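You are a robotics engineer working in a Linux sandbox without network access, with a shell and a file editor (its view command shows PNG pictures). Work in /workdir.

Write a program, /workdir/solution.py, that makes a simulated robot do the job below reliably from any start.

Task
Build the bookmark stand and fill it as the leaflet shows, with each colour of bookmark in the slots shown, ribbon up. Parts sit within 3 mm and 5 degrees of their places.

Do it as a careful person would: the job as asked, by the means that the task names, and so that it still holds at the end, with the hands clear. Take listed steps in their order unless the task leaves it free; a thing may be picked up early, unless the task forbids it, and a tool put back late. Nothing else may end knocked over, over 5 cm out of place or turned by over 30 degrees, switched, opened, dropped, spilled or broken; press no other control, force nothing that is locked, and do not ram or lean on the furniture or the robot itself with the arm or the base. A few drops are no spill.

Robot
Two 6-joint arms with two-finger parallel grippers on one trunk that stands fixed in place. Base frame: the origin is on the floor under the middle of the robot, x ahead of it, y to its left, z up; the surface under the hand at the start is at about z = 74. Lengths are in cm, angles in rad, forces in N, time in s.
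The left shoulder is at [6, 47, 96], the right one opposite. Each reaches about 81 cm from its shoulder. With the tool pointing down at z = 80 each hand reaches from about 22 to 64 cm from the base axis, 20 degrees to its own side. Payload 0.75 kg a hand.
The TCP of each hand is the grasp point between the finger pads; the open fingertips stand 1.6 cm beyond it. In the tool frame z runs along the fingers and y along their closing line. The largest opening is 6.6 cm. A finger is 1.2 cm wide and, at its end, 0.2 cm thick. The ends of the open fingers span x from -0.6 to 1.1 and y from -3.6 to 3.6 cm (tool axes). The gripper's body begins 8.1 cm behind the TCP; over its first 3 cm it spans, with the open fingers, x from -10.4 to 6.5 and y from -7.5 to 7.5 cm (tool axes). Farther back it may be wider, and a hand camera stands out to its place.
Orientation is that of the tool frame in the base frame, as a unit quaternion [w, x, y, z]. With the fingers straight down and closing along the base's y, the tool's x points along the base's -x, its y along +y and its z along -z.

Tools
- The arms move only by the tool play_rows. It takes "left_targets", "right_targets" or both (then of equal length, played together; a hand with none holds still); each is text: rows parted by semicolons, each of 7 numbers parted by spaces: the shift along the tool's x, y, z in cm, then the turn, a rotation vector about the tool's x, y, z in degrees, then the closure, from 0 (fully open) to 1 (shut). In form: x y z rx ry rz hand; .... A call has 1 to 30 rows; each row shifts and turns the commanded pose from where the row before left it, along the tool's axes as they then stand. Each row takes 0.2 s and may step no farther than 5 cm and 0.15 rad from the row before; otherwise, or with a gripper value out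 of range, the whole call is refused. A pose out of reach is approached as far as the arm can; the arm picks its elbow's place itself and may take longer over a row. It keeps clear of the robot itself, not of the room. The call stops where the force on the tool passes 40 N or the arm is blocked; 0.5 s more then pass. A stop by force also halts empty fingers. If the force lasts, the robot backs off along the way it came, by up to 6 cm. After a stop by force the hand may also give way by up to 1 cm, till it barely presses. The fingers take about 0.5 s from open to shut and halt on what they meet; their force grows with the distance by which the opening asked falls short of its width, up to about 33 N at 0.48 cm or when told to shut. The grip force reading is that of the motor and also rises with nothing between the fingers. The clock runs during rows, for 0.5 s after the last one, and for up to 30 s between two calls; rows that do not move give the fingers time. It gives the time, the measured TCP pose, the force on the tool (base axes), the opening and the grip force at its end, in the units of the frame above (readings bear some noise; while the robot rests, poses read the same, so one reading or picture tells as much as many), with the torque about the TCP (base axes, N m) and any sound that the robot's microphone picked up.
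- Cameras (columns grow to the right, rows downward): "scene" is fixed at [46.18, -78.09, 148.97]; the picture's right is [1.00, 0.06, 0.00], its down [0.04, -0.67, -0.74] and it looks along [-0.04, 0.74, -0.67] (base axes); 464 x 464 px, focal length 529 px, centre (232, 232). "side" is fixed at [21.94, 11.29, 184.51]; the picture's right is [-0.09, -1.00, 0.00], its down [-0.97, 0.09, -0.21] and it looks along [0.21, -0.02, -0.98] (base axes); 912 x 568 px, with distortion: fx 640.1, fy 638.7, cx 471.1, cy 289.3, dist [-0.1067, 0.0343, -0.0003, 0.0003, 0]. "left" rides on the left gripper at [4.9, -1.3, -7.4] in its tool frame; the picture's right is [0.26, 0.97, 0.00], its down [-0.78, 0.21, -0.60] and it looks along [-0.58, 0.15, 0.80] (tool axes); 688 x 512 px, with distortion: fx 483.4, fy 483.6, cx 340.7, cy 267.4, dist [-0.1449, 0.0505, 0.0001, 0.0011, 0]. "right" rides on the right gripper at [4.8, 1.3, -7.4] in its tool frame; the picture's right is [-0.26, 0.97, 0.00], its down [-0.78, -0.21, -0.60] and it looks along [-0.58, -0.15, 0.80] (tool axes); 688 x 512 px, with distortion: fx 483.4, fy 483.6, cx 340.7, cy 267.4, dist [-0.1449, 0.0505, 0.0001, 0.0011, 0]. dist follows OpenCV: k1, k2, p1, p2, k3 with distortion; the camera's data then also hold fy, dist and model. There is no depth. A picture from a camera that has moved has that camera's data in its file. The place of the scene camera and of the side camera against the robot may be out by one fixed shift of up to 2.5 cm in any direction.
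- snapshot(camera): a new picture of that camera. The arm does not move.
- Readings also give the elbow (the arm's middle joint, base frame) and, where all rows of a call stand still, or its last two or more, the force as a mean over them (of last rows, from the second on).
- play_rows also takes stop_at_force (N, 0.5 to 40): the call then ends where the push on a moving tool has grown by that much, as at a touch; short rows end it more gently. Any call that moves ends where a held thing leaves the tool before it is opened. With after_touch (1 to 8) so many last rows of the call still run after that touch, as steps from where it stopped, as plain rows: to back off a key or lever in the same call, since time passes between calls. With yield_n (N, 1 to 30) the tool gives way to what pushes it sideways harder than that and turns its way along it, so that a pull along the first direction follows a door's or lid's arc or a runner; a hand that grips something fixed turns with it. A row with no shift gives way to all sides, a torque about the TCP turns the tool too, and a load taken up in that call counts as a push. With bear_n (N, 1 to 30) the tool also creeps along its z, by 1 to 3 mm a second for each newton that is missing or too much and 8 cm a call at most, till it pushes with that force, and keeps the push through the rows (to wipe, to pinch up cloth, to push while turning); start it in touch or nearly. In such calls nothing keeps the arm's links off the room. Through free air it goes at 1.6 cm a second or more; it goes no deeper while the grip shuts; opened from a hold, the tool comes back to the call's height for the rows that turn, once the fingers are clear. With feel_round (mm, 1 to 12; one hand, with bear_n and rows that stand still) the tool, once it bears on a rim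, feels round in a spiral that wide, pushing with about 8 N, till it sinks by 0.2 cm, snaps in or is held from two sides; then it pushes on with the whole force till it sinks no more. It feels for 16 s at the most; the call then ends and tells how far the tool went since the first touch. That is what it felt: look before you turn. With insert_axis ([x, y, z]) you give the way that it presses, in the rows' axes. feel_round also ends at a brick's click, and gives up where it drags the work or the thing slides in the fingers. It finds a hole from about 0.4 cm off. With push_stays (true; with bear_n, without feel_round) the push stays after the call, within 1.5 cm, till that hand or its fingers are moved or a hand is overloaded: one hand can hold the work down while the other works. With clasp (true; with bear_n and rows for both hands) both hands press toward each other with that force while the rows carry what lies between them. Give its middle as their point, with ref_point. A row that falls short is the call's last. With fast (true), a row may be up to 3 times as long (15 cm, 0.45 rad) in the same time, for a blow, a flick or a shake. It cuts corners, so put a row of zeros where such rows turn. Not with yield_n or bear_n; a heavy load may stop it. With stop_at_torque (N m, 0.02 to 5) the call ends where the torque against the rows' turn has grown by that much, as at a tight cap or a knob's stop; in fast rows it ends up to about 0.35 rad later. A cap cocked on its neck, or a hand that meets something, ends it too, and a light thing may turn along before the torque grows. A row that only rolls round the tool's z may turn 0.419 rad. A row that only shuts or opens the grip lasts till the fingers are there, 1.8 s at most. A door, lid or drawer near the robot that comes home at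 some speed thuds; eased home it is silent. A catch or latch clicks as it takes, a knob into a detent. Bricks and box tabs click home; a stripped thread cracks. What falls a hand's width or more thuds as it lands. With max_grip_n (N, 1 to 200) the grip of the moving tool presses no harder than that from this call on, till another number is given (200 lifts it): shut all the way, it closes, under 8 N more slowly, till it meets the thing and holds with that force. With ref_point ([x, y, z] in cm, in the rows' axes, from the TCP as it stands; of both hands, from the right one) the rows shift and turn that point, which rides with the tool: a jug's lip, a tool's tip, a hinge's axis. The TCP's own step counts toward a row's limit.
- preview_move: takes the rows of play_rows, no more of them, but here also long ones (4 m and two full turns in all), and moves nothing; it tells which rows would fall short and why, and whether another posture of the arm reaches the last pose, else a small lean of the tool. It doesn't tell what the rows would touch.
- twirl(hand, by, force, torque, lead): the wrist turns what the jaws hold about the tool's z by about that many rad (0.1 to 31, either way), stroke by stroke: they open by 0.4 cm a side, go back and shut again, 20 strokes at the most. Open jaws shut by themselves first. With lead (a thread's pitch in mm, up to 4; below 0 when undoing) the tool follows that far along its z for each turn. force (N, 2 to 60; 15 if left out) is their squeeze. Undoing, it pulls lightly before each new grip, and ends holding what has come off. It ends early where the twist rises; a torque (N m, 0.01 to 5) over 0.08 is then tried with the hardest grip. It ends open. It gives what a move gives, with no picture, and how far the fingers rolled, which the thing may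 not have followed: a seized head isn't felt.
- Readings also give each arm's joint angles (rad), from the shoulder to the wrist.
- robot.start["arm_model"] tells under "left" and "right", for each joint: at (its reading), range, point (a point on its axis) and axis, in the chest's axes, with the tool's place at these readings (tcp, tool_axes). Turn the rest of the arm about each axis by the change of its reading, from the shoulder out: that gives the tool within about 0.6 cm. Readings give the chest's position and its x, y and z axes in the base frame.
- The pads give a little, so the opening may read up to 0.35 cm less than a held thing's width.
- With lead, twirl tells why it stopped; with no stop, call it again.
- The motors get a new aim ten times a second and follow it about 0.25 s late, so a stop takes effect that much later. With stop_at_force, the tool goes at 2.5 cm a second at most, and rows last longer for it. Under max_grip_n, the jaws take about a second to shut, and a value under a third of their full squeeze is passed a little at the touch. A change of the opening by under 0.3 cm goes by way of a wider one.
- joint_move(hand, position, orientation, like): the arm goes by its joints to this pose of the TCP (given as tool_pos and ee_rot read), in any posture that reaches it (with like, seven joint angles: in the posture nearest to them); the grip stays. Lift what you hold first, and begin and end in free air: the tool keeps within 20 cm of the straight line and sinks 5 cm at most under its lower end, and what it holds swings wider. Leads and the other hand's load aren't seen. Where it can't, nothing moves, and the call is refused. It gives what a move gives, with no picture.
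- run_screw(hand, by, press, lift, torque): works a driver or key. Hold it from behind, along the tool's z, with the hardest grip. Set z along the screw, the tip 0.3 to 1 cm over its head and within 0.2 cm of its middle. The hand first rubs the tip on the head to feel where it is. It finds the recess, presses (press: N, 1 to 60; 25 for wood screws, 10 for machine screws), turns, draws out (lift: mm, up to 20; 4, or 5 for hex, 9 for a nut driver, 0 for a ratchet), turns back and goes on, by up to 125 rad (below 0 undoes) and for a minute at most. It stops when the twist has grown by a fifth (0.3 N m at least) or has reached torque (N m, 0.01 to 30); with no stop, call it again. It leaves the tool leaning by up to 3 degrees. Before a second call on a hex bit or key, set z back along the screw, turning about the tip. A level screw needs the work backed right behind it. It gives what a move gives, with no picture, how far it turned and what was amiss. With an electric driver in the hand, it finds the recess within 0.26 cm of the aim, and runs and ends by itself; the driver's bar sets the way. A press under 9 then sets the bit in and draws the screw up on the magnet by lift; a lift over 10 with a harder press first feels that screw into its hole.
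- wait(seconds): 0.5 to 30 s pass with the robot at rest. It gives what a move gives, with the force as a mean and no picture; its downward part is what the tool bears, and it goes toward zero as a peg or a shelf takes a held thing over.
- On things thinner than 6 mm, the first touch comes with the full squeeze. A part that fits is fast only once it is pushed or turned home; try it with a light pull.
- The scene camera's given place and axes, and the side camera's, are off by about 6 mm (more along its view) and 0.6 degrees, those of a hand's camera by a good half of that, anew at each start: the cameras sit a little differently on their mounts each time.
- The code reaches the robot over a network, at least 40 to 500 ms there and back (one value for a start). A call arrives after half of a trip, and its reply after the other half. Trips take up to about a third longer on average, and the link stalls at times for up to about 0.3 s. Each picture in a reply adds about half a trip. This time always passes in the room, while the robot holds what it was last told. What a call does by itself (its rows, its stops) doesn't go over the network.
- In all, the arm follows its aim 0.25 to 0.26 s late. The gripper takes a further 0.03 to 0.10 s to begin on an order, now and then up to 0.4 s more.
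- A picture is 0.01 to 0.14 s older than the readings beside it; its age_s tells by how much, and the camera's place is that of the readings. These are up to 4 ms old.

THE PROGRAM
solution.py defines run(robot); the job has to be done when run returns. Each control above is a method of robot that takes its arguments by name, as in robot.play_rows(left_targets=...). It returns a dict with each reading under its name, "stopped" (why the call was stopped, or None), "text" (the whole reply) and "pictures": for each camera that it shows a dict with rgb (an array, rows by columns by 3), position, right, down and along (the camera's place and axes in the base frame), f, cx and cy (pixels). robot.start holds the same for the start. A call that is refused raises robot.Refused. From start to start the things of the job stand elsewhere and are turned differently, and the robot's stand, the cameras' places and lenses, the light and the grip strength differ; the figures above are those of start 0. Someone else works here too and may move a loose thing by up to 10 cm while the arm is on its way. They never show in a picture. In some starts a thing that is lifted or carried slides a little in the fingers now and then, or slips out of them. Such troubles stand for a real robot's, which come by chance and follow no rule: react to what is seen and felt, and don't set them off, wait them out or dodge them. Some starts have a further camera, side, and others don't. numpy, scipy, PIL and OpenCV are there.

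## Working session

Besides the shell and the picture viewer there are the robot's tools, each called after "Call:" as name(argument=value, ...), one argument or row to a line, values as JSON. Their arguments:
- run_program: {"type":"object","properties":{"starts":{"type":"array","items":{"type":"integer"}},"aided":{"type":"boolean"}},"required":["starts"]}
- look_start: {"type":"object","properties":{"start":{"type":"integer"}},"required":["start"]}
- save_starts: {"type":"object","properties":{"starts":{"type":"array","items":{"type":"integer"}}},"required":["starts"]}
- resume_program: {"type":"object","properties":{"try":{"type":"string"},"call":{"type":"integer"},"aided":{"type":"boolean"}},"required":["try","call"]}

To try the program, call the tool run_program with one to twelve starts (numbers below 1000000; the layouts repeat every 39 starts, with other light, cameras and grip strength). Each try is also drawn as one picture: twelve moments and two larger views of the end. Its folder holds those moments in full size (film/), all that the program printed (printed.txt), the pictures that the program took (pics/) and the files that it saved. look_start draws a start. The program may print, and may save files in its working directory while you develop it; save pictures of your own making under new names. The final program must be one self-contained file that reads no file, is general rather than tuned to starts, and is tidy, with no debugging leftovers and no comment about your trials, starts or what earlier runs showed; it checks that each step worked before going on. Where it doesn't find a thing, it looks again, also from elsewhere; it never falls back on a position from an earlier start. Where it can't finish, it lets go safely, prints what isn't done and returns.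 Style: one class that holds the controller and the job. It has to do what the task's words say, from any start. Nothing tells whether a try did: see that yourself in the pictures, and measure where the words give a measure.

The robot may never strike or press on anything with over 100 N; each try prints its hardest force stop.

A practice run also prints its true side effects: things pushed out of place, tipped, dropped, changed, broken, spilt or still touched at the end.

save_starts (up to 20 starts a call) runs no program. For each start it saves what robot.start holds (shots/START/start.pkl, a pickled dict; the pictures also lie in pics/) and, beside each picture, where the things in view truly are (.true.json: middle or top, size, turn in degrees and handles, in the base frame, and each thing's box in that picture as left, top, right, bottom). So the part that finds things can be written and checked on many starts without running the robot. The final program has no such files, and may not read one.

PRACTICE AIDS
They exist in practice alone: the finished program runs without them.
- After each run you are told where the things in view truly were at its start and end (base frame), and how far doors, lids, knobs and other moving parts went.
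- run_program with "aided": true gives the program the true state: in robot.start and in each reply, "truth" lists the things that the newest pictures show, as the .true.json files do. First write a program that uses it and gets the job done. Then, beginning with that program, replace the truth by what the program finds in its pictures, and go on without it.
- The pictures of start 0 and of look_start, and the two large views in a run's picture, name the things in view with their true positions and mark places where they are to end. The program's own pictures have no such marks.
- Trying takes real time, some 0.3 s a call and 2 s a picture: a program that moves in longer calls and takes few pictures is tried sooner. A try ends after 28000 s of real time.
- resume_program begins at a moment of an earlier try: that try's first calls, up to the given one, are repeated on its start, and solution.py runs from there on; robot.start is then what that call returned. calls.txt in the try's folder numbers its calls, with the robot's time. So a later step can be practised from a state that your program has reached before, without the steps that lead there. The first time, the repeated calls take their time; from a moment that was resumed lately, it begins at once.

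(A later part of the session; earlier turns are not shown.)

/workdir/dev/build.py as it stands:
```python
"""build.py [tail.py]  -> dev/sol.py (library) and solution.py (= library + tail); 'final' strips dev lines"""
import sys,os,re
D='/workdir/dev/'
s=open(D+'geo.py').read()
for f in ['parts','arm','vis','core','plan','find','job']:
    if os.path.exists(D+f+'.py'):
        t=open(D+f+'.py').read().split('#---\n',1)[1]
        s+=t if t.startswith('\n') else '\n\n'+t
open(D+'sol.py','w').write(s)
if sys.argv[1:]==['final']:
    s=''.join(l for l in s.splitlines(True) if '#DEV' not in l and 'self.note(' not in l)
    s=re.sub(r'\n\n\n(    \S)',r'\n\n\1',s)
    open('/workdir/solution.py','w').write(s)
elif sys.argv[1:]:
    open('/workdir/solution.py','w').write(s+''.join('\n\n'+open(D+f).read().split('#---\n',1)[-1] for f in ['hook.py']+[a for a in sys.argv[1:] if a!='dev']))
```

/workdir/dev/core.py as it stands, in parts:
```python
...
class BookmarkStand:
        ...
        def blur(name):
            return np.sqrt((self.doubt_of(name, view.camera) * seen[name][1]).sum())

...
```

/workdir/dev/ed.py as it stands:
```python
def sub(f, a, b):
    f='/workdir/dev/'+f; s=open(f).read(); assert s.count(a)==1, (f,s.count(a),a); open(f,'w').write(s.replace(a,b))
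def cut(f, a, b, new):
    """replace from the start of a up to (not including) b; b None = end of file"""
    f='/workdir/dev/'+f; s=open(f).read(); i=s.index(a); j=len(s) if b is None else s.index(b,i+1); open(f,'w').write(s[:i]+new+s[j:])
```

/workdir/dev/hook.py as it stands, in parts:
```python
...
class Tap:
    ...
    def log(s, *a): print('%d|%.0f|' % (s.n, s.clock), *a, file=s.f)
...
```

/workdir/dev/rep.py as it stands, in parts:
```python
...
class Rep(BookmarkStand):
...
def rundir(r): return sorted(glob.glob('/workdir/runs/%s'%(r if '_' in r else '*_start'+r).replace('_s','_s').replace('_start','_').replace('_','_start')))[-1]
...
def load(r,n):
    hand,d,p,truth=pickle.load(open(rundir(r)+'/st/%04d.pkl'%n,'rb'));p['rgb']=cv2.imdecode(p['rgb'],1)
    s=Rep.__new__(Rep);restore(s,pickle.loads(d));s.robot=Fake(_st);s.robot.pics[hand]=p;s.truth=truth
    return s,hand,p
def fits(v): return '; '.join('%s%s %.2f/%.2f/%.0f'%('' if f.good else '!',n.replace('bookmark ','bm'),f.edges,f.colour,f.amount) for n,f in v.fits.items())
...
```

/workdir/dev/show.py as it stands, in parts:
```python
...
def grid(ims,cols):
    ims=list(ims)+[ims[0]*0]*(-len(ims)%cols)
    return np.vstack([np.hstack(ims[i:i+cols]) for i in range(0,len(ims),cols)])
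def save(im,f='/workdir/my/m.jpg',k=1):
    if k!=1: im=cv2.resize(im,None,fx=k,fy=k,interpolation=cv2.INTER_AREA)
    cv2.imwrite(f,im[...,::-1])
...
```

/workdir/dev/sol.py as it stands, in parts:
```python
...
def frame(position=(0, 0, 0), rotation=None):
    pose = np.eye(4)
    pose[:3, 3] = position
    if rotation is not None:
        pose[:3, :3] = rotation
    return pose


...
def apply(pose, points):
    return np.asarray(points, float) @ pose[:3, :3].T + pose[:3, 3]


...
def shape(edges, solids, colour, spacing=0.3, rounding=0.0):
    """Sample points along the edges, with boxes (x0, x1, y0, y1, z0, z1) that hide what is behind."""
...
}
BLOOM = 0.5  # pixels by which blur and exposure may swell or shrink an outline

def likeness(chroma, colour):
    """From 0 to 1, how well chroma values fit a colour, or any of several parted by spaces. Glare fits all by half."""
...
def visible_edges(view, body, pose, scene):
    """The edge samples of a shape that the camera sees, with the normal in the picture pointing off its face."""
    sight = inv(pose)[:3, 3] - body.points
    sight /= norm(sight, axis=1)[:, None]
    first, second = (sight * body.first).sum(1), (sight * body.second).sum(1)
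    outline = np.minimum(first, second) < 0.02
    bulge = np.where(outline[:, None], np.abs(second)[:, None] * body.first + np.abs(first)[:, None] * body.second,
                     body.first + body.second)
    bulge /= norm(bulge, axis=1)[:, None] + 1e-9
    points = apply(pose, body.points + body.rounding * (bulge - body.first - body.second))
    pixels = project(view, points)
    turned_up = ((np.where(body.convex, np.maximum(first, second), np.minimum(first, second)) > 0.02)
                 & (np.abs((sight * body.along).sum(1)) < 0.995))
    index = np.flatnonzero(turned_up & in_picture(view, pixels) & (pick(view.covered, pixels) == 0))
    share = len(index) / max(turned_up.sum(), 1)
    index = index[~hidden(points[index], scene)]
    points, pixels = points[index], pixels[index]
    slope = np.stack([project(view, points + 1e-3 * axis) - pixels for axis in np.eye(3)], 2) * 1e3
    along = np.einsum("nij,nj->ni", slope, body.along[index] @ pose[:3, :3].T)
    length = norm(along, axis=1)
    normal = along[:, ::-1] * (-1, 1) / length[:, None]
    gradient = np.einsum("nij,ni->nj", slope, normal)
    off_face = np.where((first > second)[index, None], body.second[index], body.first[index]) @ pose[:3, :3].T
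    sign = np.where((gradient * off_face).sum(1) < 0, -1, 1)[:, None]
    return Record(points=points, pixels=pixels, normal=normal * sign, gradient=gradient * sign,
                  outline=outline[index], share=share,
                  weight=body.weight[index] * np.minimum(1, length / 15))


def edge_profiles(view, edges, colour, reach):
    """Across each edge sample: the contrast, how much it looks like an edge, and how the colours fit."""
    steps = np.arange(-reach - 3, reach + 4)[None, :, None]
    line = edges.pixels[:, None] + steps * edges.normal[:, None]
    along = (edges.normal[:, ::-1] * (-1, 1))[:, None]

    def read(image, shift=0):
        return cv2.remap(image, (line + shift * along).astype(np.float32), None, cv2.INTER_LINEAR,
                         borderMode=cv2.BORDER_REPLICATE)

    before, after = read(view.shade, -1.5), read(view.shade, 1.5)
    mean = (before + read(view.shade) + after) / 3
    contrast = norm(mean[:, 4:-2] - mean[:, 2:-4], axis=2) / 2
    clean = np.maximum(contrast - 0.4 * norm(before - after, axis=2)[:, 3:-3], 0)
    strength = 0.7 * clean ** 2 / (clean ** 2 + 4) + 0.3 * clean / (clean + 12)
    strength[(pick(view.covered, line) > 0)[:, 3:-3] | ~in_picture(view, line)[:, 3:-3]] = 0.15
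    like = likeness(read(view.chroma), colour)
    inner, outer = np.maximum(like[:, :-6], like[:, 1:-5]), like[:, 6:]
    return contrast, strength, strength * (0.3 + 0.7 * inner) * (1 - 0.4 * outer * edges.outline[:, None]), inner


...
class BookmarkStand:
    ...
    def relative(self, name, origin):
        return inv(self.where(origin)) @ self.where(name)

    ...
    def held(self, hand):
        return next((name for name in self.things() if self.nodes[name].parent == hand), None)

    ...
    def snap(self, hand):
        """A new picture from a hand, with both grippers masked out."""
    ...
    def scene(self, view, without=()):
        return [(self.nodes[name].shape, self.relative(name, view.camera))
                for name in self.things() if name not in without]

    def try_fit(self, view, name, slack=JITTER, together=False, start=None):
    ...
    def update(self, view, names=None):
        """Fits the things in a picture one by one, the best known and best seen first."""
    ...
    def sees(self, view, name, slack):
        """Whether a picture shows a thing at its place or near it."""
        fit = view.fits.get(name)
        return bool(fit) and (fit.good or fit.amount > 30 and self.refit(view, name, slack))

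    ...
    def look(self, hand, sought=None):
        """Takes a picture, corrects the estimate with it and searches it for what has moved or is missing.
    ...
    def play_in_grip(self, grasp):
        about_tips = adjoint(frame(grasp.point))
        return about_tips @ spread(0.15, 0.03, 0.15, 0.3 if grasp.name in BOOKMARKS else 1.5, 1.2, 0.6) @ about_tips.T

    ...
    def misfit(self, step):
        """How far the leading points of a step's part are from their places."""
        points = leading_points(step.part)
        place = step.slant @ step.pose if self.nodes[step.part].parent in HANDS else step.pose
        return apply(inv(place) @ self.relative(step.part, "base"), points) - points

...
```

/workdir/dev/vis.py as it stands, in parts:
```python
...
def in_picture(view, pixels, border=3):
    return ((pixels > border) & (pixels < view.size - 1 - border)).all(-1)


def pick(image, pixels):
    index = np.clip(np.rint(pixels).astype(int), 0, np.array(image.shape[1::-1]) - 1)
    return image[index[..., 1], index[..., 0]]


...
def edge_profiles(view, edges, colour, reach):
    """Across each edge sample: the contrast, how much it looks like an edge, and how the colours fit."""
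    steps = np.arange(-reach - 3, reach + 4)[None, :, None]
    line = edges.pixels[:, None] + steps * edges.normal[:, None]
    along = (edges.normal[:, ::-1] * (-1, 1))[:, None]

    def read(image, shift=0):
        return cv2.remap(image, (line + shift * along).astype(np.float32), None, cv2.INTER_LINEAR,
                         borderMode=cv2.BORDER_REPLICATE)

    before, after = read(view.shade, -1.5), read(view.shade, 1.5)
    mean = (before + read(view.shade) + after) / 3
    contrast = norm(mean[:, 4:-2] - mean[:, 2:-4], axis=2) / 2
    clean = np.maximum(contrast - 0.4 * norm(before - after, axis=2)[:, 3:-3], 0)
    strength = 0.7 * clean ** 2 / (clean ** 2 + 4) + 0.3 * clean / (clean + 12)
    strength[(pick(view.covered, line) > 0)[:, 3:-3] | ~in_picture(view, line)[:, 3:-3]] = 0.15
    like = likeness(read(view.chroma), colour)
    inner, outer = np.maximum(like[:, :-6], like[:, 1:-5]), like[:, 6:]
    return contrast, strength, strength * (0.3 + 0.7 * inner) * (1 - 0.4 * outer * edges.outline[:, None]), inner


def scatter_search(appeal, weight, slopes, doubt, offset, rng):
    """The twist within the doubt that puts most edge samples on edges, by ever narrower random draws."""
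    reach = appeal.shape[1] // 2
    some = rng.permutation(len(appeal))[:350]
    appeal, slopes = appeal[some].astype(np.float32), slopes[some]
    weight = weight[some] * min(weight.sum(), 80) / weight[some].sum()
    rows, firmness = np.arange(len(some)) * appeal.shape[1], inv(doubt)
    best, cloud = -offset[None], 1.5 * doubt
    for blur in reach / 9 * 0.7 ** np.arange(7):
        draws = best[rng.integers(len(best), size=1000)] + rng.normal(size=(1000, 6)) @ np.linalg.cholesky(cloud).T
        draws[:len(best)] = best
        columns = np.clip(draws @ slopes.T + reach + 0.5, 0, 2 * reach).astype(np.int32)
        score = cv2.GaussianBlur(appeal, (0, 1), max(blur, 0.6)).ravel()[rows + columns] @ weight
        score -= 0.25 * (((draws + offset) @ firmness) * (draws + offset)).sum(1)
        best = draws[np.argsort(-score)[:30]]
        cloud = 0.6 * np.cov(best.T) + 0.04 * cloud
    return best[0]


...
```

```bash
cd /workdir/dev; export OMP_NUM_THREADS=1; cat foot.py; python3 foot.py 030_80:318 323 336 353 365 375 396 410; ./lg 030_80 | sed -n '/^464 /,/STEP/p' | cut -c1-110
```

```text
"""foot.py RUN:N ... : zoomed crops round the held part's foot in the eye's next picture after call N"""
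from rep import *
Rep.loud=False;ims=[]
for a in sys.argv[1:]:
    if ':' in a: r,a=a.split(':')
    for n in nums(r):
        if n<=int(a): continue
        s,hand,p=load(r,n)
        if not s.held(hand): break
    v=s.look(hand);name=s.held(OTHER[hand]);z=3
    u=project(v,apply(s.relative(name,v.camera),np.array([(0,0,1.)])))[0]
    im=overlay(s,v,p['rgb'],z);H,W=im.shape[:2];cx,cy=int(W-u[0]*z),int(H-u[1]*z)
    im=np.pad(im,((200,200),(200,200),(0,0)))[cy+20:cy+380,cx+20:cx+380].copy();cv2.putText(im,'%s:%d'%(r,n),(5,18),0,.55,(0,255,255),2);ims.append(im)
    print(n,np.round(s.relative(v.camera,name)[:3,3]),fits(Record(fits={k:f for k,f in v.fits.items() if k==name or k[:4]=='rail'})))
save(grid(ims,min(3,len(ims))))
320 [-13. -20.  20.] rail 1 0.81/0.72/105; bm6 0.79/0.68/85; rail 2 0.72/0.53/16
324 [-13. -20.  20.] rail 1 0.91/0.67/93; bm6 0.82/0.62/74; rail 2 0.81/0.57/15
339 [-10. -21.  20.] rail 1 0.90/0.82/116; bm6 0.74/0.66/89; !rail 2 0.82/0.27/26
355 [-10. -21.  20.] rail 1 0.83/0.73/111; bm6 0.80/0.71/88; rail 2 0.76/0.46/19
368 [-22. -10.  22.] rail 1 0.86/0.63/83; rail 2 0.85/0.62/36; bm6 0.73/0.63/49
377 [-22. -10.  23.] rail 1 0.87/0.57/97; rail 2 0.78/0.56/30; !bm6 0.18/0.78/20
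398 [-14. -18.  20.] rail 1 0.86/0.75/106; bm6 0.86/0.65/87; rail 2 0.62/0.48/23
416 [-10. -21.  17.] rail 1 0.89/0.84/124; bm6 0.74/0.73/91; rail 2 0.81/0.72/27
464 settled [.1 .04 1.75 .1 .04 1.77] [.09 .01 0.]
465 entry 1.5 [-.09 .25 1.36 -.09 .23 1.33] [.2, -1.3, 6.2]
466 seen [.22 .21 1.28 .22 .19 1.36]
472 settled [-.07 .01 1.78 -.07 .01 1.78] [-.01 .12 0.]
473 entry 1.5 [-.28 .04 1.36 -.28 .04 1.33] [.8, -.4, 6.9]
474 seen [-.16 -.02 1.28 -.16 -.03 1.28]
475 down [-.86 .47 1.32 -.86 .43 1.16] [.2, -2.3, 12.8]
476 seen [.16 .27 1.14 .16 .24 1.32]
480 in hand [5.8 .08 1.8 -.08 -28.13 -.24]
483 hover [-.02 -.16 1.98 -.02 -.13 1.96] [.05 .06 .05 .32 .24 .54]
484 settled [.11 -.02 1.95 .11 .01 1.96] [0. 0. 0.]
485 entry 1.5 [-.02 .06 1.25 -.02 .08 1.24] [1.3, .6, 4.6]
487 seen [.14 .03 .75 .14 .07 .8]
488 down [-.1 .02 -.03 -.1 .04 -.05] [1.5, .1, 5.8]
489 seen [-.03 .02 -.03 -.03 .05 -.05]
493 PLACED blue bookmark of the front row [-.02 .03 -.03 .73 .43 .43]
493 STEP yellow bookmark of the back row
```

View /workdir/my/m.jpg

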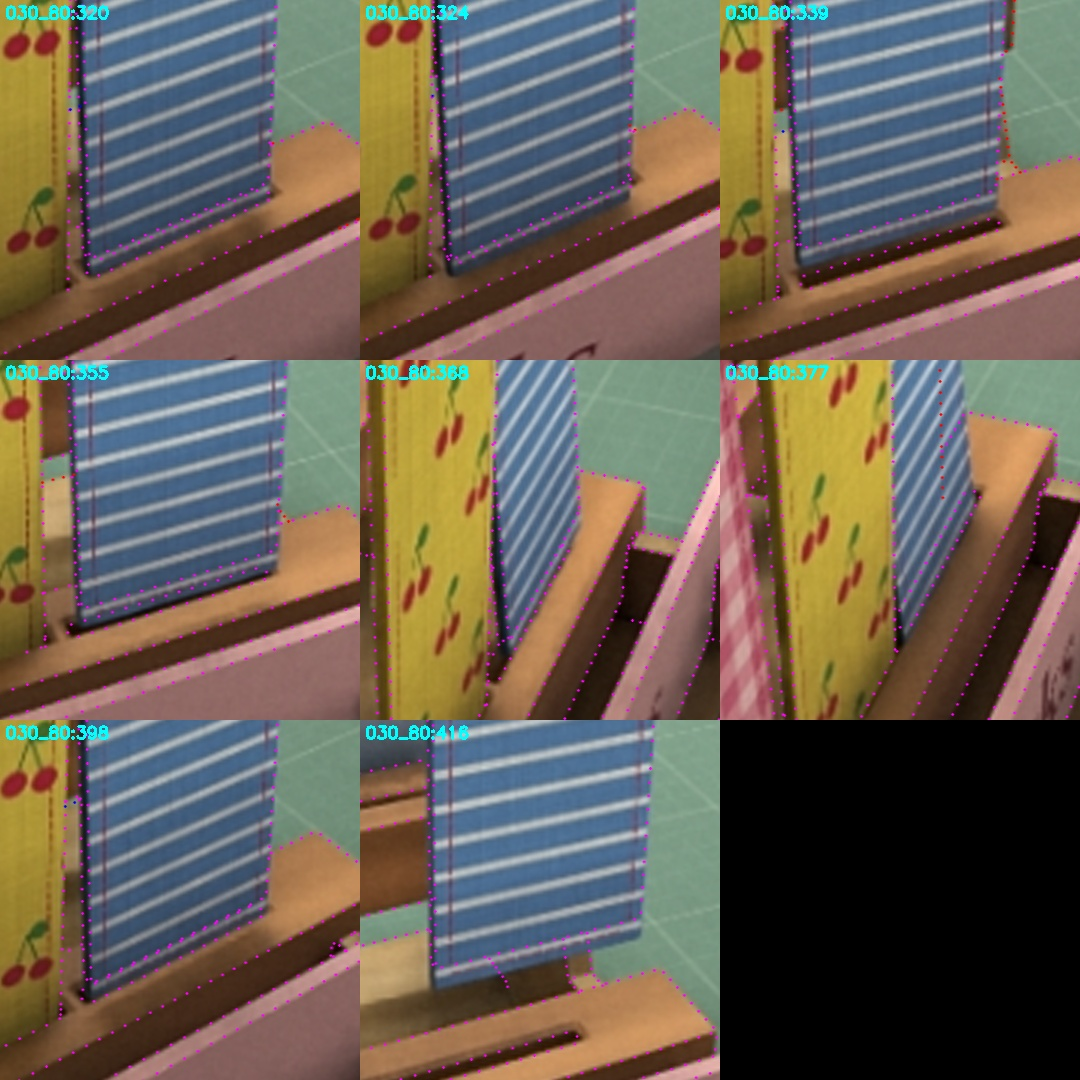

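```bash
cd /workdir/dev; export OMP_NUM_THREADS=1; cat > d16.py <<'E'
import glob,sys,collections,numpy as np
c=collections.defaultdict(list)
for d in sorted(sum((glob.glob('/workdir/runs/%s_*'%r) for r in sys.argv[1:]),[])):
    if d.endswith('030_start82'): continue
    for l in open(d+'/log.txt'):
        if '| STEP' in l: k=l.split('STEP ')[1].strip().replace('bookmark of the ','');c[k].append(0)
        if '| entry' in l: c[k][-1]+=1
for k,v in c.items():
    if sum(v): print('%-18s %.1f'%(k,np.mean(v)),sorted(v)[::-1][:12])
E
python3 d16.py 027 029 030; sed -n '/^def shape/,/^def leaflet/p' parts.py; sed -n '/^def shape/,$p' geo.py
```

```text
right side         1.2 [5, 2, 2, 1, 1, 1, 1, 1, 1, 1, 1, 1]
left side          1.3 [5, 3, 2, 2, 2, 1, 1, 1, 1, 1, 1, 1]
back board         2.1 [4, 2, 2, 2, 2, 2, 2, 2, 2, 2, 2, 2]
back rail          2.4 [7, 4, 4, 3, 3, 2, 2, 2, 2, 2, 2, 2]
front rail         2.3 [6, 4, 4, 3, 3, 2, 2, 2, 2, 2, 2, 2]
sign               2.2 [4, 4, 3, 2, 2, 2, 2, 2, 2, 2, 2, 2]
green front row    1.3 [3, 2, 2, 2, 2, 2, 2, 2, 1, 1, 1, 1]
pink front row     1.0 [2, 1, 1, 1, 1, 1, 1, 1, 1, 1, 1, 1]
yellow front row   1.3 [3, 2, 2, 2, 2, 2, 1, 1, 1, 1, 1, 1]
blue front row     3.2 [21, 19, 17, 3, 2, 2, 2, 1, 1, 1, 1, 1]
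yellow back row    1.7 [8, 8, 3, 2, 2, 1, 1, 1, 1, 1, 1, 1]
blue back row      2.1 [17, 5, 3, 3, 2, 2, 2, 2, 2, 2, 1, 1]
green back row     1.2 [3, 2, 2, 2, 2, 1, 1, 1, 1, 1, 1, 1]
pink back row      1.1 [2, 2, 1, 1, 1, 1, 1, 1, 1, 1, 1, 1]
def shape(edges, solids, colour, spacing=0.3, rounding=0.0):
    """Sample points along the edges, with boxes (x0, x1, y0, y1, z0, z1) that hide what is behind."""
    rows = []
    for a, b, first, second, convex in edges:
        count = max(1, int(norm(b - a) / spacing))
        for part in (np.arange(count) + 0.5) / count:
            rows.append([*(a + part * (b - a)), *((b - a) / norm(b - a)), *first, *second, convex, count])
    rows = np.array(rows, float)
    solids = np.array(solids, float).reshape(-1, 3, 2)
    return Record(points=rows[:, :3], along=rows[:, 3:6], first=rows[:, 6:9], second=rows[:, 9:12],
                  convex=rows[:, 12] > 0, weight=np.clip(np.sqrt(12 / rows[:, 13]), 0.35, 1.5),
                  low=solids[..., 0], high=solids[..., 1], colour=colour, rounding=rounding,
                  probes=rows[np.unique(np.floor(rows[:, :3] / 2.2), axis=0, return_index=True)[1], :3])
```

```bash
cd /workdir/dev; export OMP_NUM_THREADS=1; cat > e.py <<'E'
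from ed import *
sub('vis.py','''                  outline=outline[index], share=share,
''','''                  outline=outline[index], share=share, level=np.abs(body.along[index, 0]) > 0.9,
''')
sub('vis.py','''    contrast = norm(mean[:, 4:-2]''','''    if colour == "blue" and edges.level.any() and STRIPE:  # its thin white stripes are not to be taken for its ends
        mean[edges.level] = cv2.morphologyEx(mean[edges.level], cv2.MORPH_OPEN, np.ones((1, STRIPE)))
    contrast = norm(mean[:, 4:-2]''')
sub('vis.py','BLOOM = 0.5','STRIPE = 7\nBLOOM = 0.5')
E
python3 e.py; python3 build.py dev; cat > bl.py <<'E'
from rep import *
import sol
Rep.loud=False
col=os.environ.get('COL','blue');res={};keep=[]
for r in sys.argv[1:]:
    step='';ns=[]
    for l in open(rundir(r)+'/log.txt'):
        if '| STEP' in l: step=l;c=0
        if 'STEP '+col in step and '| SEE l ' in l and c<3 and int(l.split('|')[0]) not in ns: ns.append(int(l.split('|')[0]));c+=1
    for n in ns:
        s,h,p=load(r,n);name=s.held('right')
        if not name: continue
        t=[t for t in s.steps if t.part==name][0]
        if s.misfit(t)[:,2].max()<1.4: continue
        sol.STRIPE=7;v=s.look(h);s.sees(v,name,4*s.play_in_grip(s.arms['right'].grasp));P=s.relative(name,v.camera);line=[]
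        ray=-inv(P)[:3,3];up=np.array([0,-ray[2],ray[1]]);up/=norm(up)*np.sign(up[2])
        for S in (0,5,7,9):
            sol.STRIPE=S;z=[]
            for dz in (-.3,-.15,0,.15,.3):
                f=s.try_fit(v,name,s.play_in_grip(s.arms['right'].grasp),start=P@frame((0,0,dz)))
                z.append((inv(P)@f.pose)[:3,3]@up)
            res.setdefault(S,[]).append(z);line.append(np.round(z,2))
        if os.environ.get('V') and np.ptp(line[2])>.12: print(r,n,*line)
for S,z in res.items(): z=np.array(z);print(S,len(z),'mean',z.mean(0),'wrong',(np.abs(z)>.1).mean(0))
E
(V=1 python3 bl.py 030_{78,79,80,83,84} > /tmp/a.txt 2>&1 & V=1 python3 bl.py 030_{85,86,87,88,89} > /tmp/b.txt 2>&1; wait); cat /tmp/a.txt /tmp/b.txt
```

```text
030_78 290 [-0.17 -0.15  0.29  0.29  0.29] [-0.18 -0.16  0.24  0.25  0.26] [-0.19 -0.18  0.26  0.25  0.26] [-0.18 -0.16  0.25  0.25  0.26]
030_78 411 [-0.01 -0.    0.02  0.1   0.13] [0.05 0.06 0.06 0.08 0.3 ] [0.06 0.07 0.08 0.09 0.3 ] [0.06 0.07 0.07 0.08 0.29]
030_78 417 [-0.17 -0.15 -0.03  0.1   0.12] [-0.19 -0.09 -0.    0.1   0.12] [-0.2  -0.02 -0.    0.1   0.12] [-0.17 -0.02 -0.    0.1   0.12]
030_80 318 [-0.25 -0.25 -0.22 -0.21  0.26] [-0.17 -0.06  0.01  0.02  0.05] [-0.16 -0.11  0.01  0.02  0.06] [-0.07 -0.05 -0.01  0.02  0.06]
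030_83 319 [-0.33  0.09  0.1   0.1   0.43] [-0.35  0.1   0.11  0.12  0.44] [-0.35  0.11  0.11  0.13  0.14] [-0.35 -0.01  0.12  0.14  0.44]
030_83 378 [-0.21 -0.18 -0.12  0.17  0.18] [-0.24 -0.11 -0.11  0.19  0.2 ] [-0.13 -0.12 -0.11  0.19  0.2 ] [-0.13 -0.12 -0.11  0.19  0.2 ]
030_83 383 [-0.24 -0.13 -0.    0.08  0.16] [-0.27 -0.1  -0.    0.08  0.16] [-0.11 -0.1  -0.    0.08  0.16] [-0.17 -0.1  -0.    0.08  0.16]
030_84 336 [0.17 0.21 0.08 0.24 0.26] [-0.28  0.12  0.1   0.12  0.12] [-0.29  0.12  0.13  0.13  0.14] [-0.28  0.12  0.14  0.13  0.14]
030_84 399 [-0.23 -0.21  0.01  0.02  0.03] [-0.26 -0.1   0.01  0.02  0.03] [-0.17 -0.09  0.01  0.02  0.03] [-0.12 -0.09  0.01  0.02  0.04]
030_84 406 [-0.24 -0.23 -0.    0.08  0.17] [-0.28 -0.1  -0.    0.08  0.17] [-0.11 -0.1  -0.    0.08  0.17] [-0.18 -0.09 -0.    0.08  0.18]
0 25 mean [-0.07 -0.03  0.02  0.06  0.12] wrong [0.4  0.36 0.16 0.24 0.48]
5 25 mean [-0.11 -0.02  0.02  0.05  0.09] wrong [0.4  0.2  0.12 0.2  0.36]
7 25 mean [-0.07 -0.02  0.02  0.05  0.08] wrong [0.36 0.2  0.2  0.2  0.36]
9 25 mean [-0.08 -0.02  0.02  0.05  0.11] wrong [0.36 0.12 0.2  0.2  0.36]
030_85 299 [0.09 0.19 0.22 0.23 0.23] [0.1  0.12 0.16 0.18 0.19] [0.08 0.1  0.17 0.19 0.21] [-0.2   0.13  0.17  0.2   0.21]
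030_85 349 [-0.02 -0.01  0.01  0.01  0.2 ] [-0.13 -0.04 -0.06 -0.03  0.21] [-0.13 -0.05 -0.07 -0.03  0.21] [-0.13 -0.06 -0.06 -0.03  0.21]
030_86 361 [-0.18 -0.09 -0.09  0.28  0.29] [-0.21 -0.1  -0.1  -0.01  0.12] [-0.2  -0.09 -0.08 -0.08  0.1 ] [-0.14 -0.13  0.08  0.09  0.09]
030_87 302 [-0.13  0.11  0.27  0.26  0.41] [-0.15  0.11  0.11  0.18  0.22] [-0.14 -0.01  0.11  0.12  0.23] [-0.14 -0.05  0.09  0.11  0.23]
030_87 355 [-0.01  0.18  0.19  0.2   0.21] [-0.08  0.1   0.13  0.14  0.14] [-0.23  0.1   0.12  0.13  0.14] [-0.23  0.1   0.13  0.14  0.14]
030_89 315 [0.05 0.07 0.05 0.23 0.25] [-0.13 -0.04  0.03  0.19  0.21] [-0.13  0.16  0.08  0.19  0.2 ] [-0.07  0.16  0.03  0.19  0.2 ]
0 20 mean [0.01 0.05 0.06 0.09 0.12] wrong [0.15 0.2  0.2  0.3  0.5 ]
5 20 mean [-0.04  0.    0.01  0.04  0.07] wrong [0.2  0.1  0.15 0.2  0.3 ]
7 20 mean [-0.04  0.01  0.02  0.03  0.07] wrong [0.25 0.1  0.15 0.2  0.25]
9 20 mean [-0.05  0.01  0.02  0.04  0.07] wrong [0.25 0.15 0.1  0.2  0.25]
```

```bash
cd /workdir/dev; export OMP_NUM_THREADS=1; cat > prof.py <<'E'
from rep import *
import sol
Rep.loud=False;ims=[]
for a in sys.argv[1:]:
    if ':' in a: r,a=a.split(':')
    s,h,p=load(r,int(a));name=s.held('right');v=s.look(h);P=s.relative(name,v.camera);b=s.nodes[name].shape
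    e=visible_edges(v,b,P,s.scene(v));loc=apply(inv(P),e.points);m=e.level&(loc[:,2]<.2)&e.outline
    R=10;c,st,ap,inn=edge_profiles(v,e,b.colour,R)
    steps=np.arange(-R,R+1)[None,:,None];line=(e.pixels[m][:,None]+steps*e.normal[m][:,None]).astype(np.float32)
    strip=cv2.remap(p['rgb'],line,None,cv2.INTER_LINEAR);like=likeness(cv2.remap(v.chroma,line,None,cv2.INTER_LINEAR),b.colour)
    K=14;im=np.full((260,21*K,3),255,np.uint8);im[:90]=cv2.resize(strip,(21*K,90),interpolation=cv2.INTER_NEAREST)
    for y,col in ((c[m].mean(0)/40,(0,0,0)),(ap[m].mean(0),(255,0,0)),(like.mean(0),(0,0,255))):
        cv2.polylines(im,[np.c_[np.arange(21)*K+K//2,255-160*y].astype(np.int32)],False,col,2)
    cv2.line(im,(10*K+7,80),(10*K+7,260),(0,200,0));cv2.putText(im,r+':'+a,(5,15),0,.5,(0,255,255),2);im[:,-2:]=0;ims.append(im)
save(grid(ims,4))
E
python3 prof.py 030_78:290 411 417 030_80:318 320 416 030_83:319 378 030_84:336 030_85:299 030_87:302 030_89:315
```

```text
Traceback (most recent call last):
  File "/workdir/dev/prof.py", line 10, in <module>
    strip=cv2.remap(p['rgb'],line,None,cv2.INTER_LINEAR);like=likeness(cv2.remap(v.chroma,line,None,cv2.INTER_LINEAR),b.colour)
cv2.error: OpenCV(4.12.0) /io/opencv/modules/imgproc/src/imgwarp.cpp:1703: error: (-215:Assertion failed) !_map1.empty() in function 'remap'
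```

View /workdir/my/m.jpg

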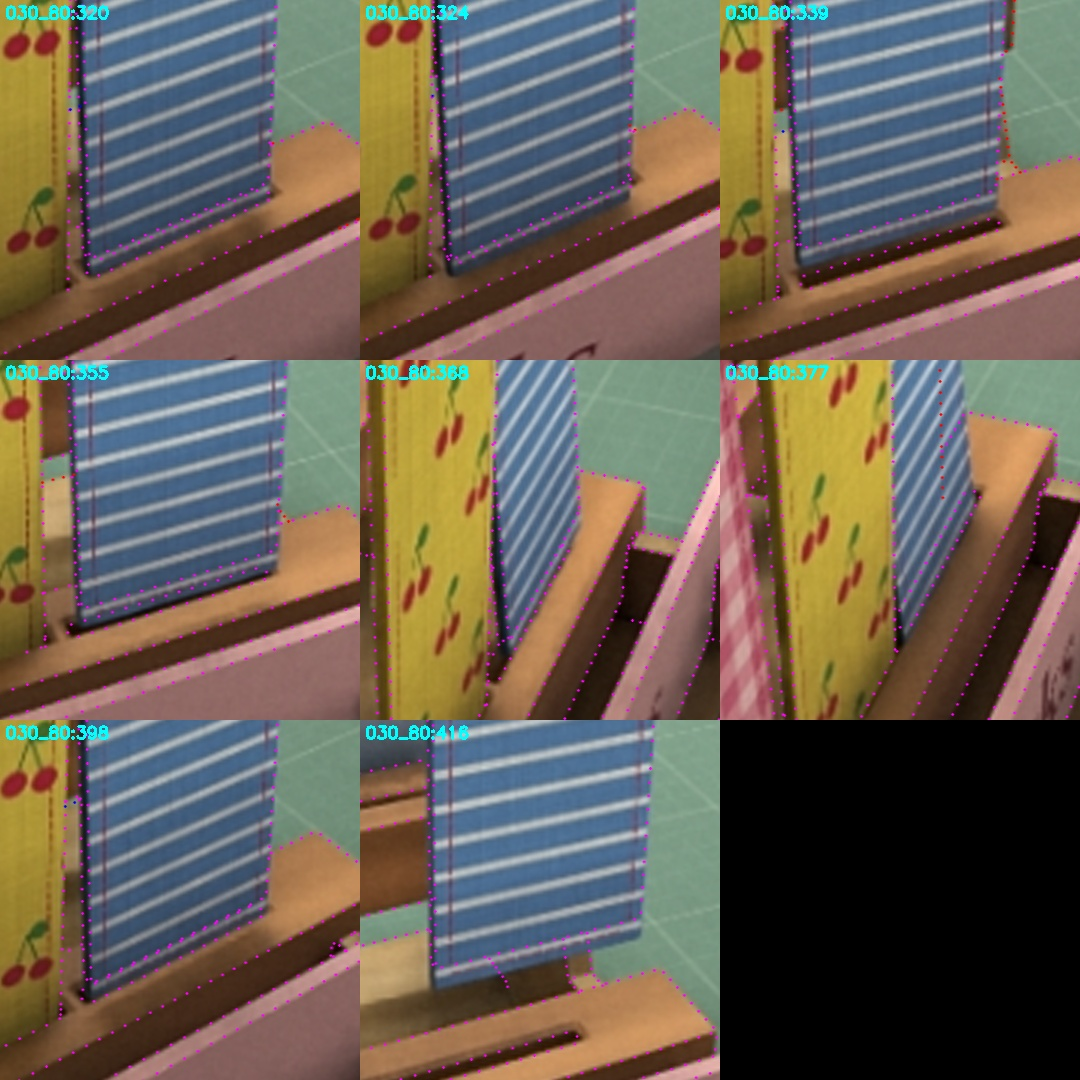

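```bash
cd /workdir/dev; export OMP_NUM_THREADS=1; sed -i 's/^    R=10;/    if not m.any(): print(r,a,"foot hidden",s.misfit([t for t in s.steps if t.part==name][0]).ravel(),inv(P)[:3,3]);continue\n    R=10;/' prof.py; python3 prof.py 030_78:290 411 417 030_80:318 320 416 030_83:319 378 030_84:336 030_85:299 030_87:302 030_89:315 && echo ok
```

```text
030_78 417 foot hidden [-0.3   0.07  1.47 -0.3   0.06  1.43] [-14.23  16.47  25.06]
ok
```

View /workdir/my/m.jpg

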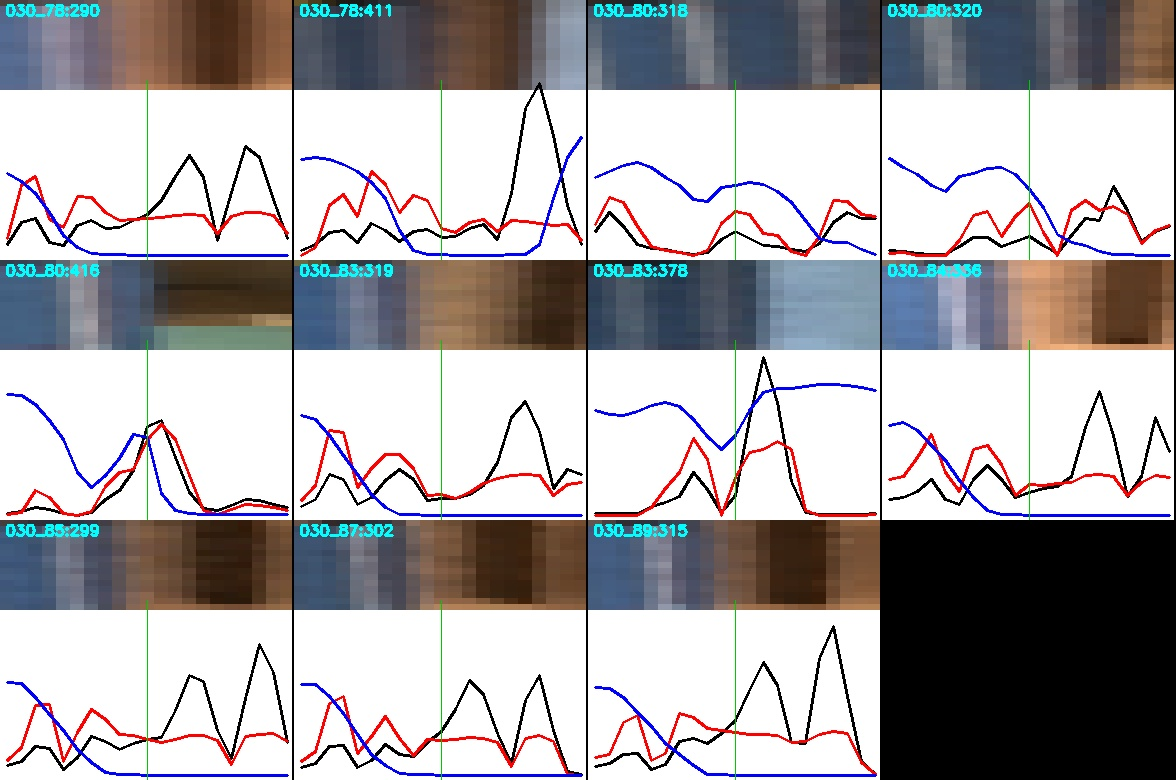

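```bash
cd /workdir/dev; export OMP_NUM_THREADS=1; cat > e.py <<'E'
from ed import *
sub('vis.py','''    if colour == "blue" and edges.level.any() and STRIPE:  # its thin white stripes are not to be taken for its ends
        mean[edges.level] = cv2.morphologyEx(mean[edges.level], cv2.MORPH_OPEN, np.ones((1, STRIPE)))
''','')
sub('vis.py','''    strength = 0.7 * clean''','''    if colour == "blue" and STRIPE:  # its stripes look like its ends, so these are told by where the blue stops
        blueness = cv2.blur(mean[..., 2] - mean[..., 0], (3, 1))[edges.level]
        clean[edges.level] = contrast[edges.level] = (np.maximum(blueness[:, 2:-4] - blueness[:, 4:-2], 0) / STRIPE) ** 2
    strength = 0.7 * clean''')
sub('vis.py','STRIPE = 7','STRIPE = 12')
E
python3 e.py; python3 build.py dev; sed -i 's/sol.STRIPE=7/sol.STRIPE=12/; s/(0,5,7,9)/(0,8,12,16)/' bl.py; sed -i 's/v=s.look(h);s.sees/s.loosen(name,s.play_in_grip(s.arms["right"].grasp));v=s.look(h);s.sees/' bl.py;  sed -i 's/;v=s.look(h);/;s.loosen(name,s.play_in_grip(s.arms["right"].grasp));v=s.look(h);/' prof.py
(V=1 python3 bl.py 030_{78,79,80,83,84} > /tmp/a.txt 2>&1 & V=1 python3 bl.py 030_{85,86,87,88,89} > /tmp/b.txt 2>&1; wait); cat /tmp/a.txt /tmp/b.txt; python3 prof.py 030_78:290 411 030_80:318 320 416 030_83:319 378 030_84:336 030_85:299 030_87:302 030_89:315 030_86:361
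```

```text
030_78 417 [-0.15 -0.15 -0.02  0.13  0.13] [-0.17 -0.16 -0.15  0.08  0.17] [-0.17 -0.16 -0.    0.08  0.17] [-0.17 -0.15  0.    0.08  0.16]
030_80 318 [-0.23 -0.03 -0.03 -0.02 -0.01] [-0.26 -0.02 -0.01  0.01  0.01] [-0.26 -0.23 -0.01  0.01  0.05] [-0.26 -0.19 -0.01  0.05  0.2 ]
030_80 546 [-0.17 -0.17  0.02  0.12  0.13] [-0.09 -0.09  0.02  0.08  0.12] [-0.09 -0.09 -0.01  0.    0.12] [-0.09 -0.09 -0.04 -0.01  0.14]
030_83 378 [-0.22 -0.2  -0.14  0.17  0.17] [-0.24  0.14  0.15  0.16  0.17] [-0.24 -0.08  0.02  0.14  0.17] [-0.24 -0.08  0.    0.1   0.17]
030_83 383 [-0.25 -0.23 -0.    0.08  0.16] [-0.27 -0.26 -0.01  0.08  0.18] [-0.27 -0.26 -0.    0.08  0.17] [-0.27 -0.09 -0.    0.08  0.17]
030_84 399 [-0.24 -0.23  0.02  0.02  0.03] [-0.27 -0.25  0.05  0.07  0.47] [-0.26 -0.24  0.02  0.07  0.16] [-0.26 -0.1   0.    0.08  0.16]
030_84 406 [-0.25 -0.24 -0.01  0.08  0.18] [-0.27 -0.26 -0.01  0.08  0.51] [-0.27 -0.26 -0.01  0.08  0.15] [-0.18 -0.09 -0.01  0.08  0.16]
0 25 mean [-0.06 -0.01  0.05  0.09  0.13] wrong [0.36 0.44 0.36 0.52 0.64]
8 25 mean [-0.08 -0.04  0.    0.03  0.1 ] wrong [0.28 0.2  0.08 0.04 0.32]
12 25 mean [-0.08 -0.06  0.    0.03  0.06] wrong [0.24 0.2  0.   0.04 0.24]
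16 25 mean [-0.08 -0.04  0.    0.03  0.08] wrong [0.24 0.08 0.   0.04 0.32]
030_86 361 [-0.16  0.22  0.22  0.23  0.23] [-0.19  0.19  0.21  0.21  0.23] [-0.2  -0.01  0.05  0.09  0.23] [-0.21 -0.02  0.    0.07  0.15]
030_87 355 [0.12 0.13 0.15 0.16 0.17] [-0.02  0.01  0.01  0.05  0.22] [-0.03  0.    0.01  0.01  0.18] [-0.03  0.    0.01  0.01  0.18]
0 20 mean [0.04 0.08 0.09 0.11 0.13] wrong [0.2  0.45 0.5  0.5  0.6 ]
8 20 mean [-0.02  0.    0.01  0.02  0.05] wrong [0.05 0.05 0.05 0.05 0.15]
12 20 mean [-0.03 -0.    0.    0.01  0.04] wrong [0.05 0.   0.   0.   0.1 ]
16 20 mean [-0.03 -0.01  0.    0.01  0.05] wrong [0.05 0.   0.   0.   0.1 ]
```

View /workdir/my/m.jpg

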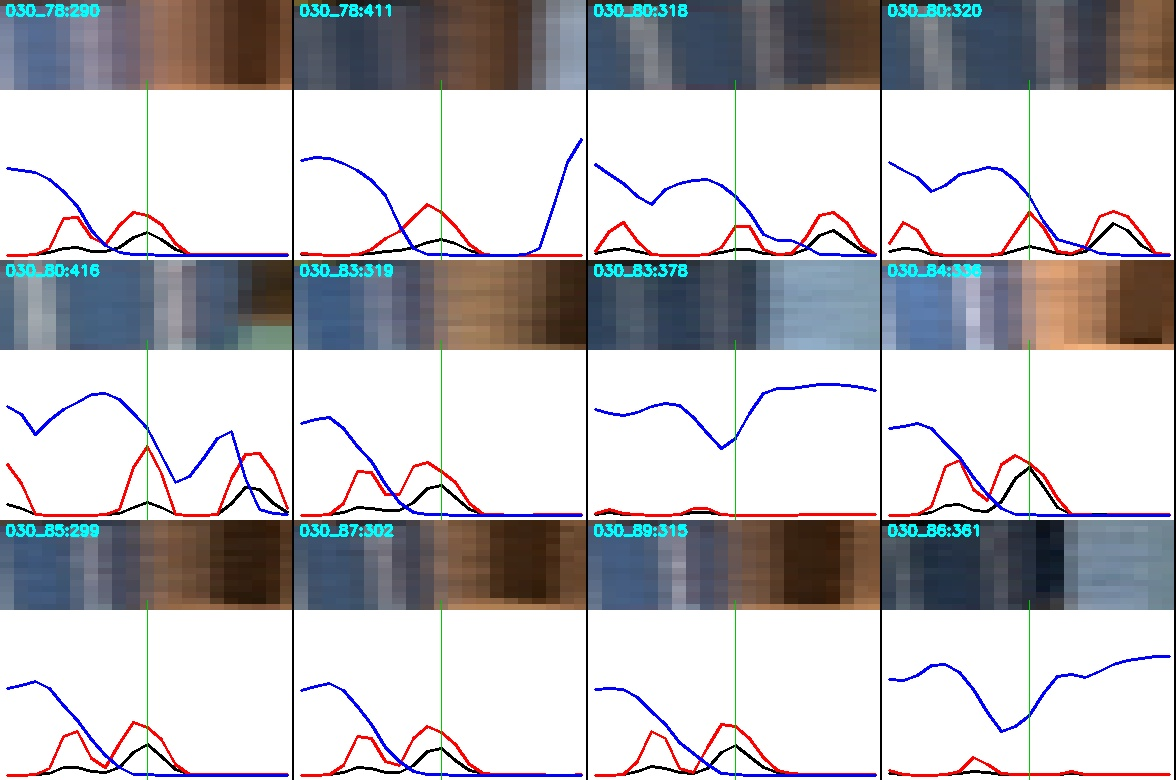

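```bash
cd /workdir/dev; export OMP_NUM_THREADS=1; cat > e.py <<'E'
from ed import *
cut('vis.py','''    if colour == "blue" and STRIPE''','''def scatter_search''','''    like = likeness(read(view.chroma), colour)
    inner, outer = np.maximum(like[:, :-6], like[:, 1:-5]), like[:, 6:]
    fitting = (0.3 + 0.7 * inner) * (1 - 0.4 * outer * edges.outline[:, None])
    if colour == "blue" and STRIPE:  # its white stripes look like its ends, so these are told by where the blue stops
        blue = cv2.morphologyEx(cv2.blur(mean[..., 2] - mean[..., 0], (3, 1)), cv2.MORPH_CLOSE, np.ones((1, 7)))
        drop = (np.maximum(blue[:, 2:-4] - blue[:, 4:-2], 0)[edges.level] / STRIPE) ** 2
        contrast[edges.level], clean[edges.level], fitting[edges.level] = drop, drop, 1
    strength = 0.7 * clean ** 2 / (clean ** 2 + 4) + 0.3 * clean / (clean + 12)
    strength[(pick(view.covered, line) > 0)[:, 3:-3] | ~in_picture(view, line)[:, 3:-3]] = 0.15
    return contrast, strength, strength * fitting, inner


''')
E
cat ed.py; python3 e.py; grep -c "def scatter_search" vis.py; python3 build.py dev; 
(V=1 python3 bl.py 030_{78,79,80,83,84} > /tmp/a.txt 2>&1 & V=1 python3 bl.py 030_{85,86,87,88,89} > /tmp/b.txt 2>&1; wait); cat /tmp/a.txt /tmp/b.txt; python3 prof.py 030_78:290 411 030_80:318 320 416 030_83:319 378 030_84:336 030_80:324 336 396 030_86:361
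```

```text
def sub(f, a, b):
    f='/workdir/dev/'+f; s=open(f).read(); assert s.count(a)==1, (f,s.count(a),a); open(f,'w').write(s.replace(a,b))
def cut(f, a, b, new):
    """replace from the start of a up to (not including) b; b None = end of file"""
    f='/workdir/dev/'+f; s=open(f).read(); i=s.index(a); j=len(s) if b is None else s.index(b,i+1); open(f,'w').write(s[:i]+new+s[j:])
1
030_78 417 [-0.15 -0.15 -0.02  0.13  0.13] [-0.2  -0.08  0.    0.08  0.16] [-0.2  -0.08  0.    0.08  0.16] [-0.17 -0.08  0.    0.08  0.16]
030_80 318 [-0.15 -0.15 -0.15 -0.14 -0.14] [-0.39 -0.38 -0.28 -0.12 -0.12] [-0.37 -0.12 -0.01  0.1   0.2 ] [-0.32 -0.12 -0.01 -0.01  0.2 ]
030_80 546 [-0.09 -0.09 -0.04 -0.02  0.2 ] [-0.03 -0.02 -0.01  0.06  0.09] [-0.03 -0.02 -0.01  0.07  0.1 ] [-0.03 -0.02  0.04  0.07  0.09]
030_83 378 [-0.22 -0.2  -0.09  0.18  0.18] [-0.16 -0.08  0.    0.09  0.2 ] [-0.16 -0.08 -0.    0.09  0.18] [-0.16 -0.08  0.    0.09  0.17]
030_83 383 [-0.25 -0.23 -0.    0.08  0.16] [-0.17 -0.09 -0.01  0.08  0.18] [-0.17 -0.09 -0.    0.08  0.17] [-0.17 -0.09 -0.    0.08  0.17]
030_84 399 [-0.25 -0.09  0.    0.01  0.01] [-0.18  0.03  0.04  0.06  0.08] [-0.18 -0.09  0.03  0.07  0.16] [-0.18 -0.09  0.01  0.07  0.17]
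030_84 406 [-0.25 -0.24 -0.01  0.08  0.17] [-0.18 -0.1  -0.01  0.08  0.15] [-0.18 -0.09 -0.01  0.08  0.15] [-0.16 -0.04 -0.01  0.08  0.16]
0 25 mean [-0.05 -0.01  0.04  0.08  0.14] wrong [0.28 0.32 0.36 0.48 0.72]
8 25 mean [-0.06 -0.03 -0.01  0.02  0.04] wrong [0.24 0.04 0.04 0.04 0.2 ]
12 25 mean [-0.06 -0.02  0.    0.03  0.06] wrong [0.24 0.04 0.   0.   0.24]
16 25 mean [-0.05 -0.02  0.    0.02  0.06] wrong [0.24 0.04 0.   0.   0.24]
030_86 361 [-0.16  0.22  0.22  0.22  0.23] [-0.02 -0.01 -0.    0.09  0.13] [-0.18 -0.01  0.    0.08  0.1 ] [-0.18 -0.01  0.    0.05  0.13]
030_89 371 [0.02 0.02 0.03 0.03 0.04] [-0.09 -0.02  0.03  0.19  0.21] [-0.1  -0.08 -0.01  0.01  0.2 ] [-0.1  -0.08 -0.01  0.02  0.18]
0 20 mean [0.03 0.06 0.08 0.1  0.13] wrong [0.2  0.4  0.5  0.5  0.65]
8 20 mean [-0.01 -0.    0.    0.02  0.03] wrong [0.   0.   0.   0.05 0.1 ]
12 20 mean [-0.02 -0.    0.    0.01  0.03] wrong [0.05 0.   0.   0.   0.05]
16 20 mean [-0.02 -0.01  0.    0.01  0.03] wrong [0.1 0.  0.  0.  0.1]
```

View /workdir/my/m.jpg

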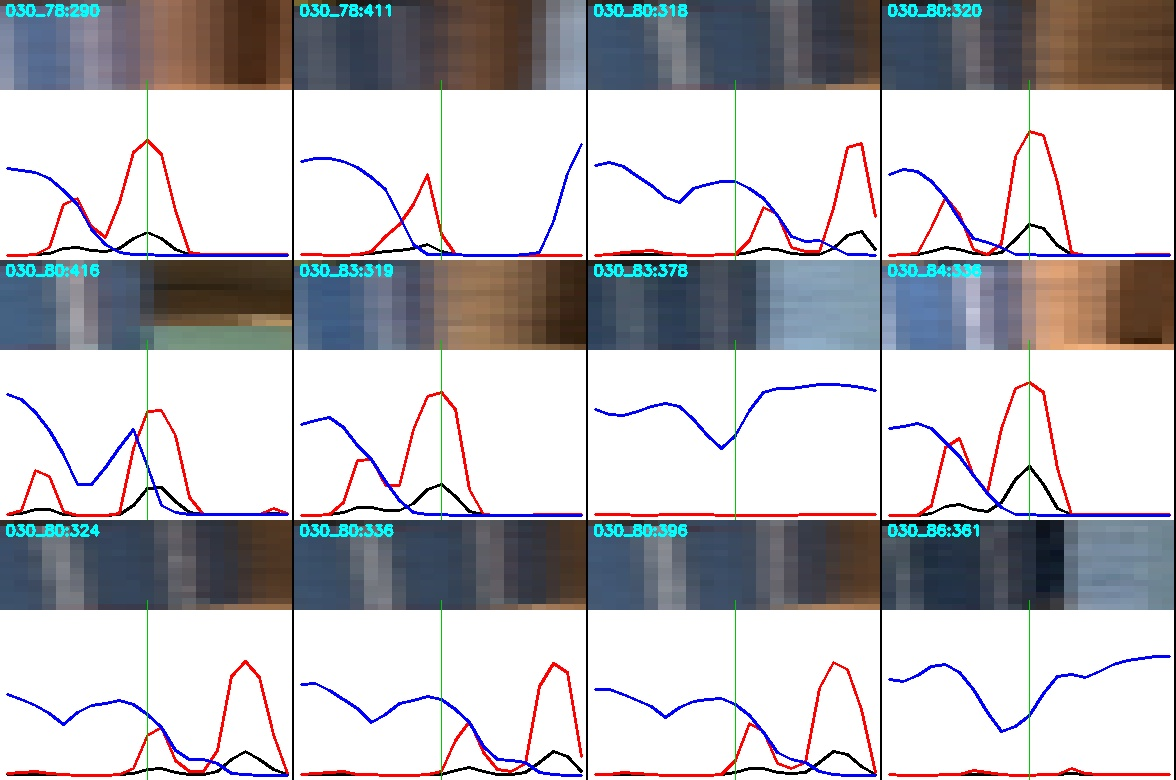

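```bash
cd /workdir/dev; export OMP_NUM_THREADS=1; cat > bl2.py <<'E'
from rep import *
import sol,collections
Rep.loud=False;res=collections.defaultdict(list)
for r in sys.argv[1:]:
    step='';ns=[]
    for l in open(rundir(r)+'/log.txt'):
        if '| STEP' in l: step=l;c=0
        if ('STEP blue' in step or 'tidy' in step and c<2) and '| SEE ' in l and c<11 and int(l.split('|')[0]) not in ns: ns.append(int(l.split('|')[0]));c+=1
    for n in ns:
        o={}
        for S in (0,14):
            sol.STRIPE=S;s,h,p=load(r,n);v=s.update(s.snap(h))
            for name,f in v.fits.items():
                if s.nodes[name].shape.colour=='blue' and f.amount>25: o.setdefault((name,h[0],s.nodes[name].parent),[]).append([f.good,f.edges,f.weakest>.3,f.surprise])
        for k,x in o.items():
            if len(x)==2: res[k[1:]].append(x)
for k,x in sorted(res.items()): x=np.array(x,float);print(k,len(x),*x.mean(0),np.percentile(x[:,:,1],10,axis=0))
E
(python3 bl2.py 030_{78,79,80,83,84} > /tmp/a.txt 2>&1 & python3 bl2.py 030_{85,86,87,88,89} > /tmp/b.txt 2>&1; wait); cat /tmp/a.txt /tmp/b.txt
```

```text
('l', 'base') 40 [0.97 0.66 0.97 0.58] [0.95 0.59 0.6  0.49] [0.58 0.5 ]
('l', 'holder') 13 [1.   0.73 0.92 0.3 ] [1.   0.68 0.54 0.26] [0.64 0.6 ]
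('l', 'right') 54 [0.96 0.77 0.93 0.91] [0.96 0.73 0.7  0.83] [0.67 0.62]
('r', 'base') 10 [1.   0.69 1.   0.55] [1.   0.63 1.   0.49] [0.62 0.59]
('r', 'holder') 1 [0.   0.15 0.   0.61] [0.   0.42 1.   1.31] [0.15 0.42]
('l', 'base') 36 [1.   0.66 0.97 0.58] [0.97 0.62 0.75 0.56] [0.59 0.53]
('l', 'holder') 15 [1.   0.71 0.8  0.42] [0.87 0.63 0.6  0.37] [0.57 0.47]
('l', 'right') 40 [0.95 0.75 0.9  0.77] [0.95 0.74 0.8  0.8 ] [0.63 0.67]
('r', 'base') 10 [1.   0.73 1.   0.48] [1.   0.65 1.   0.37] [0.68 0.59]
```

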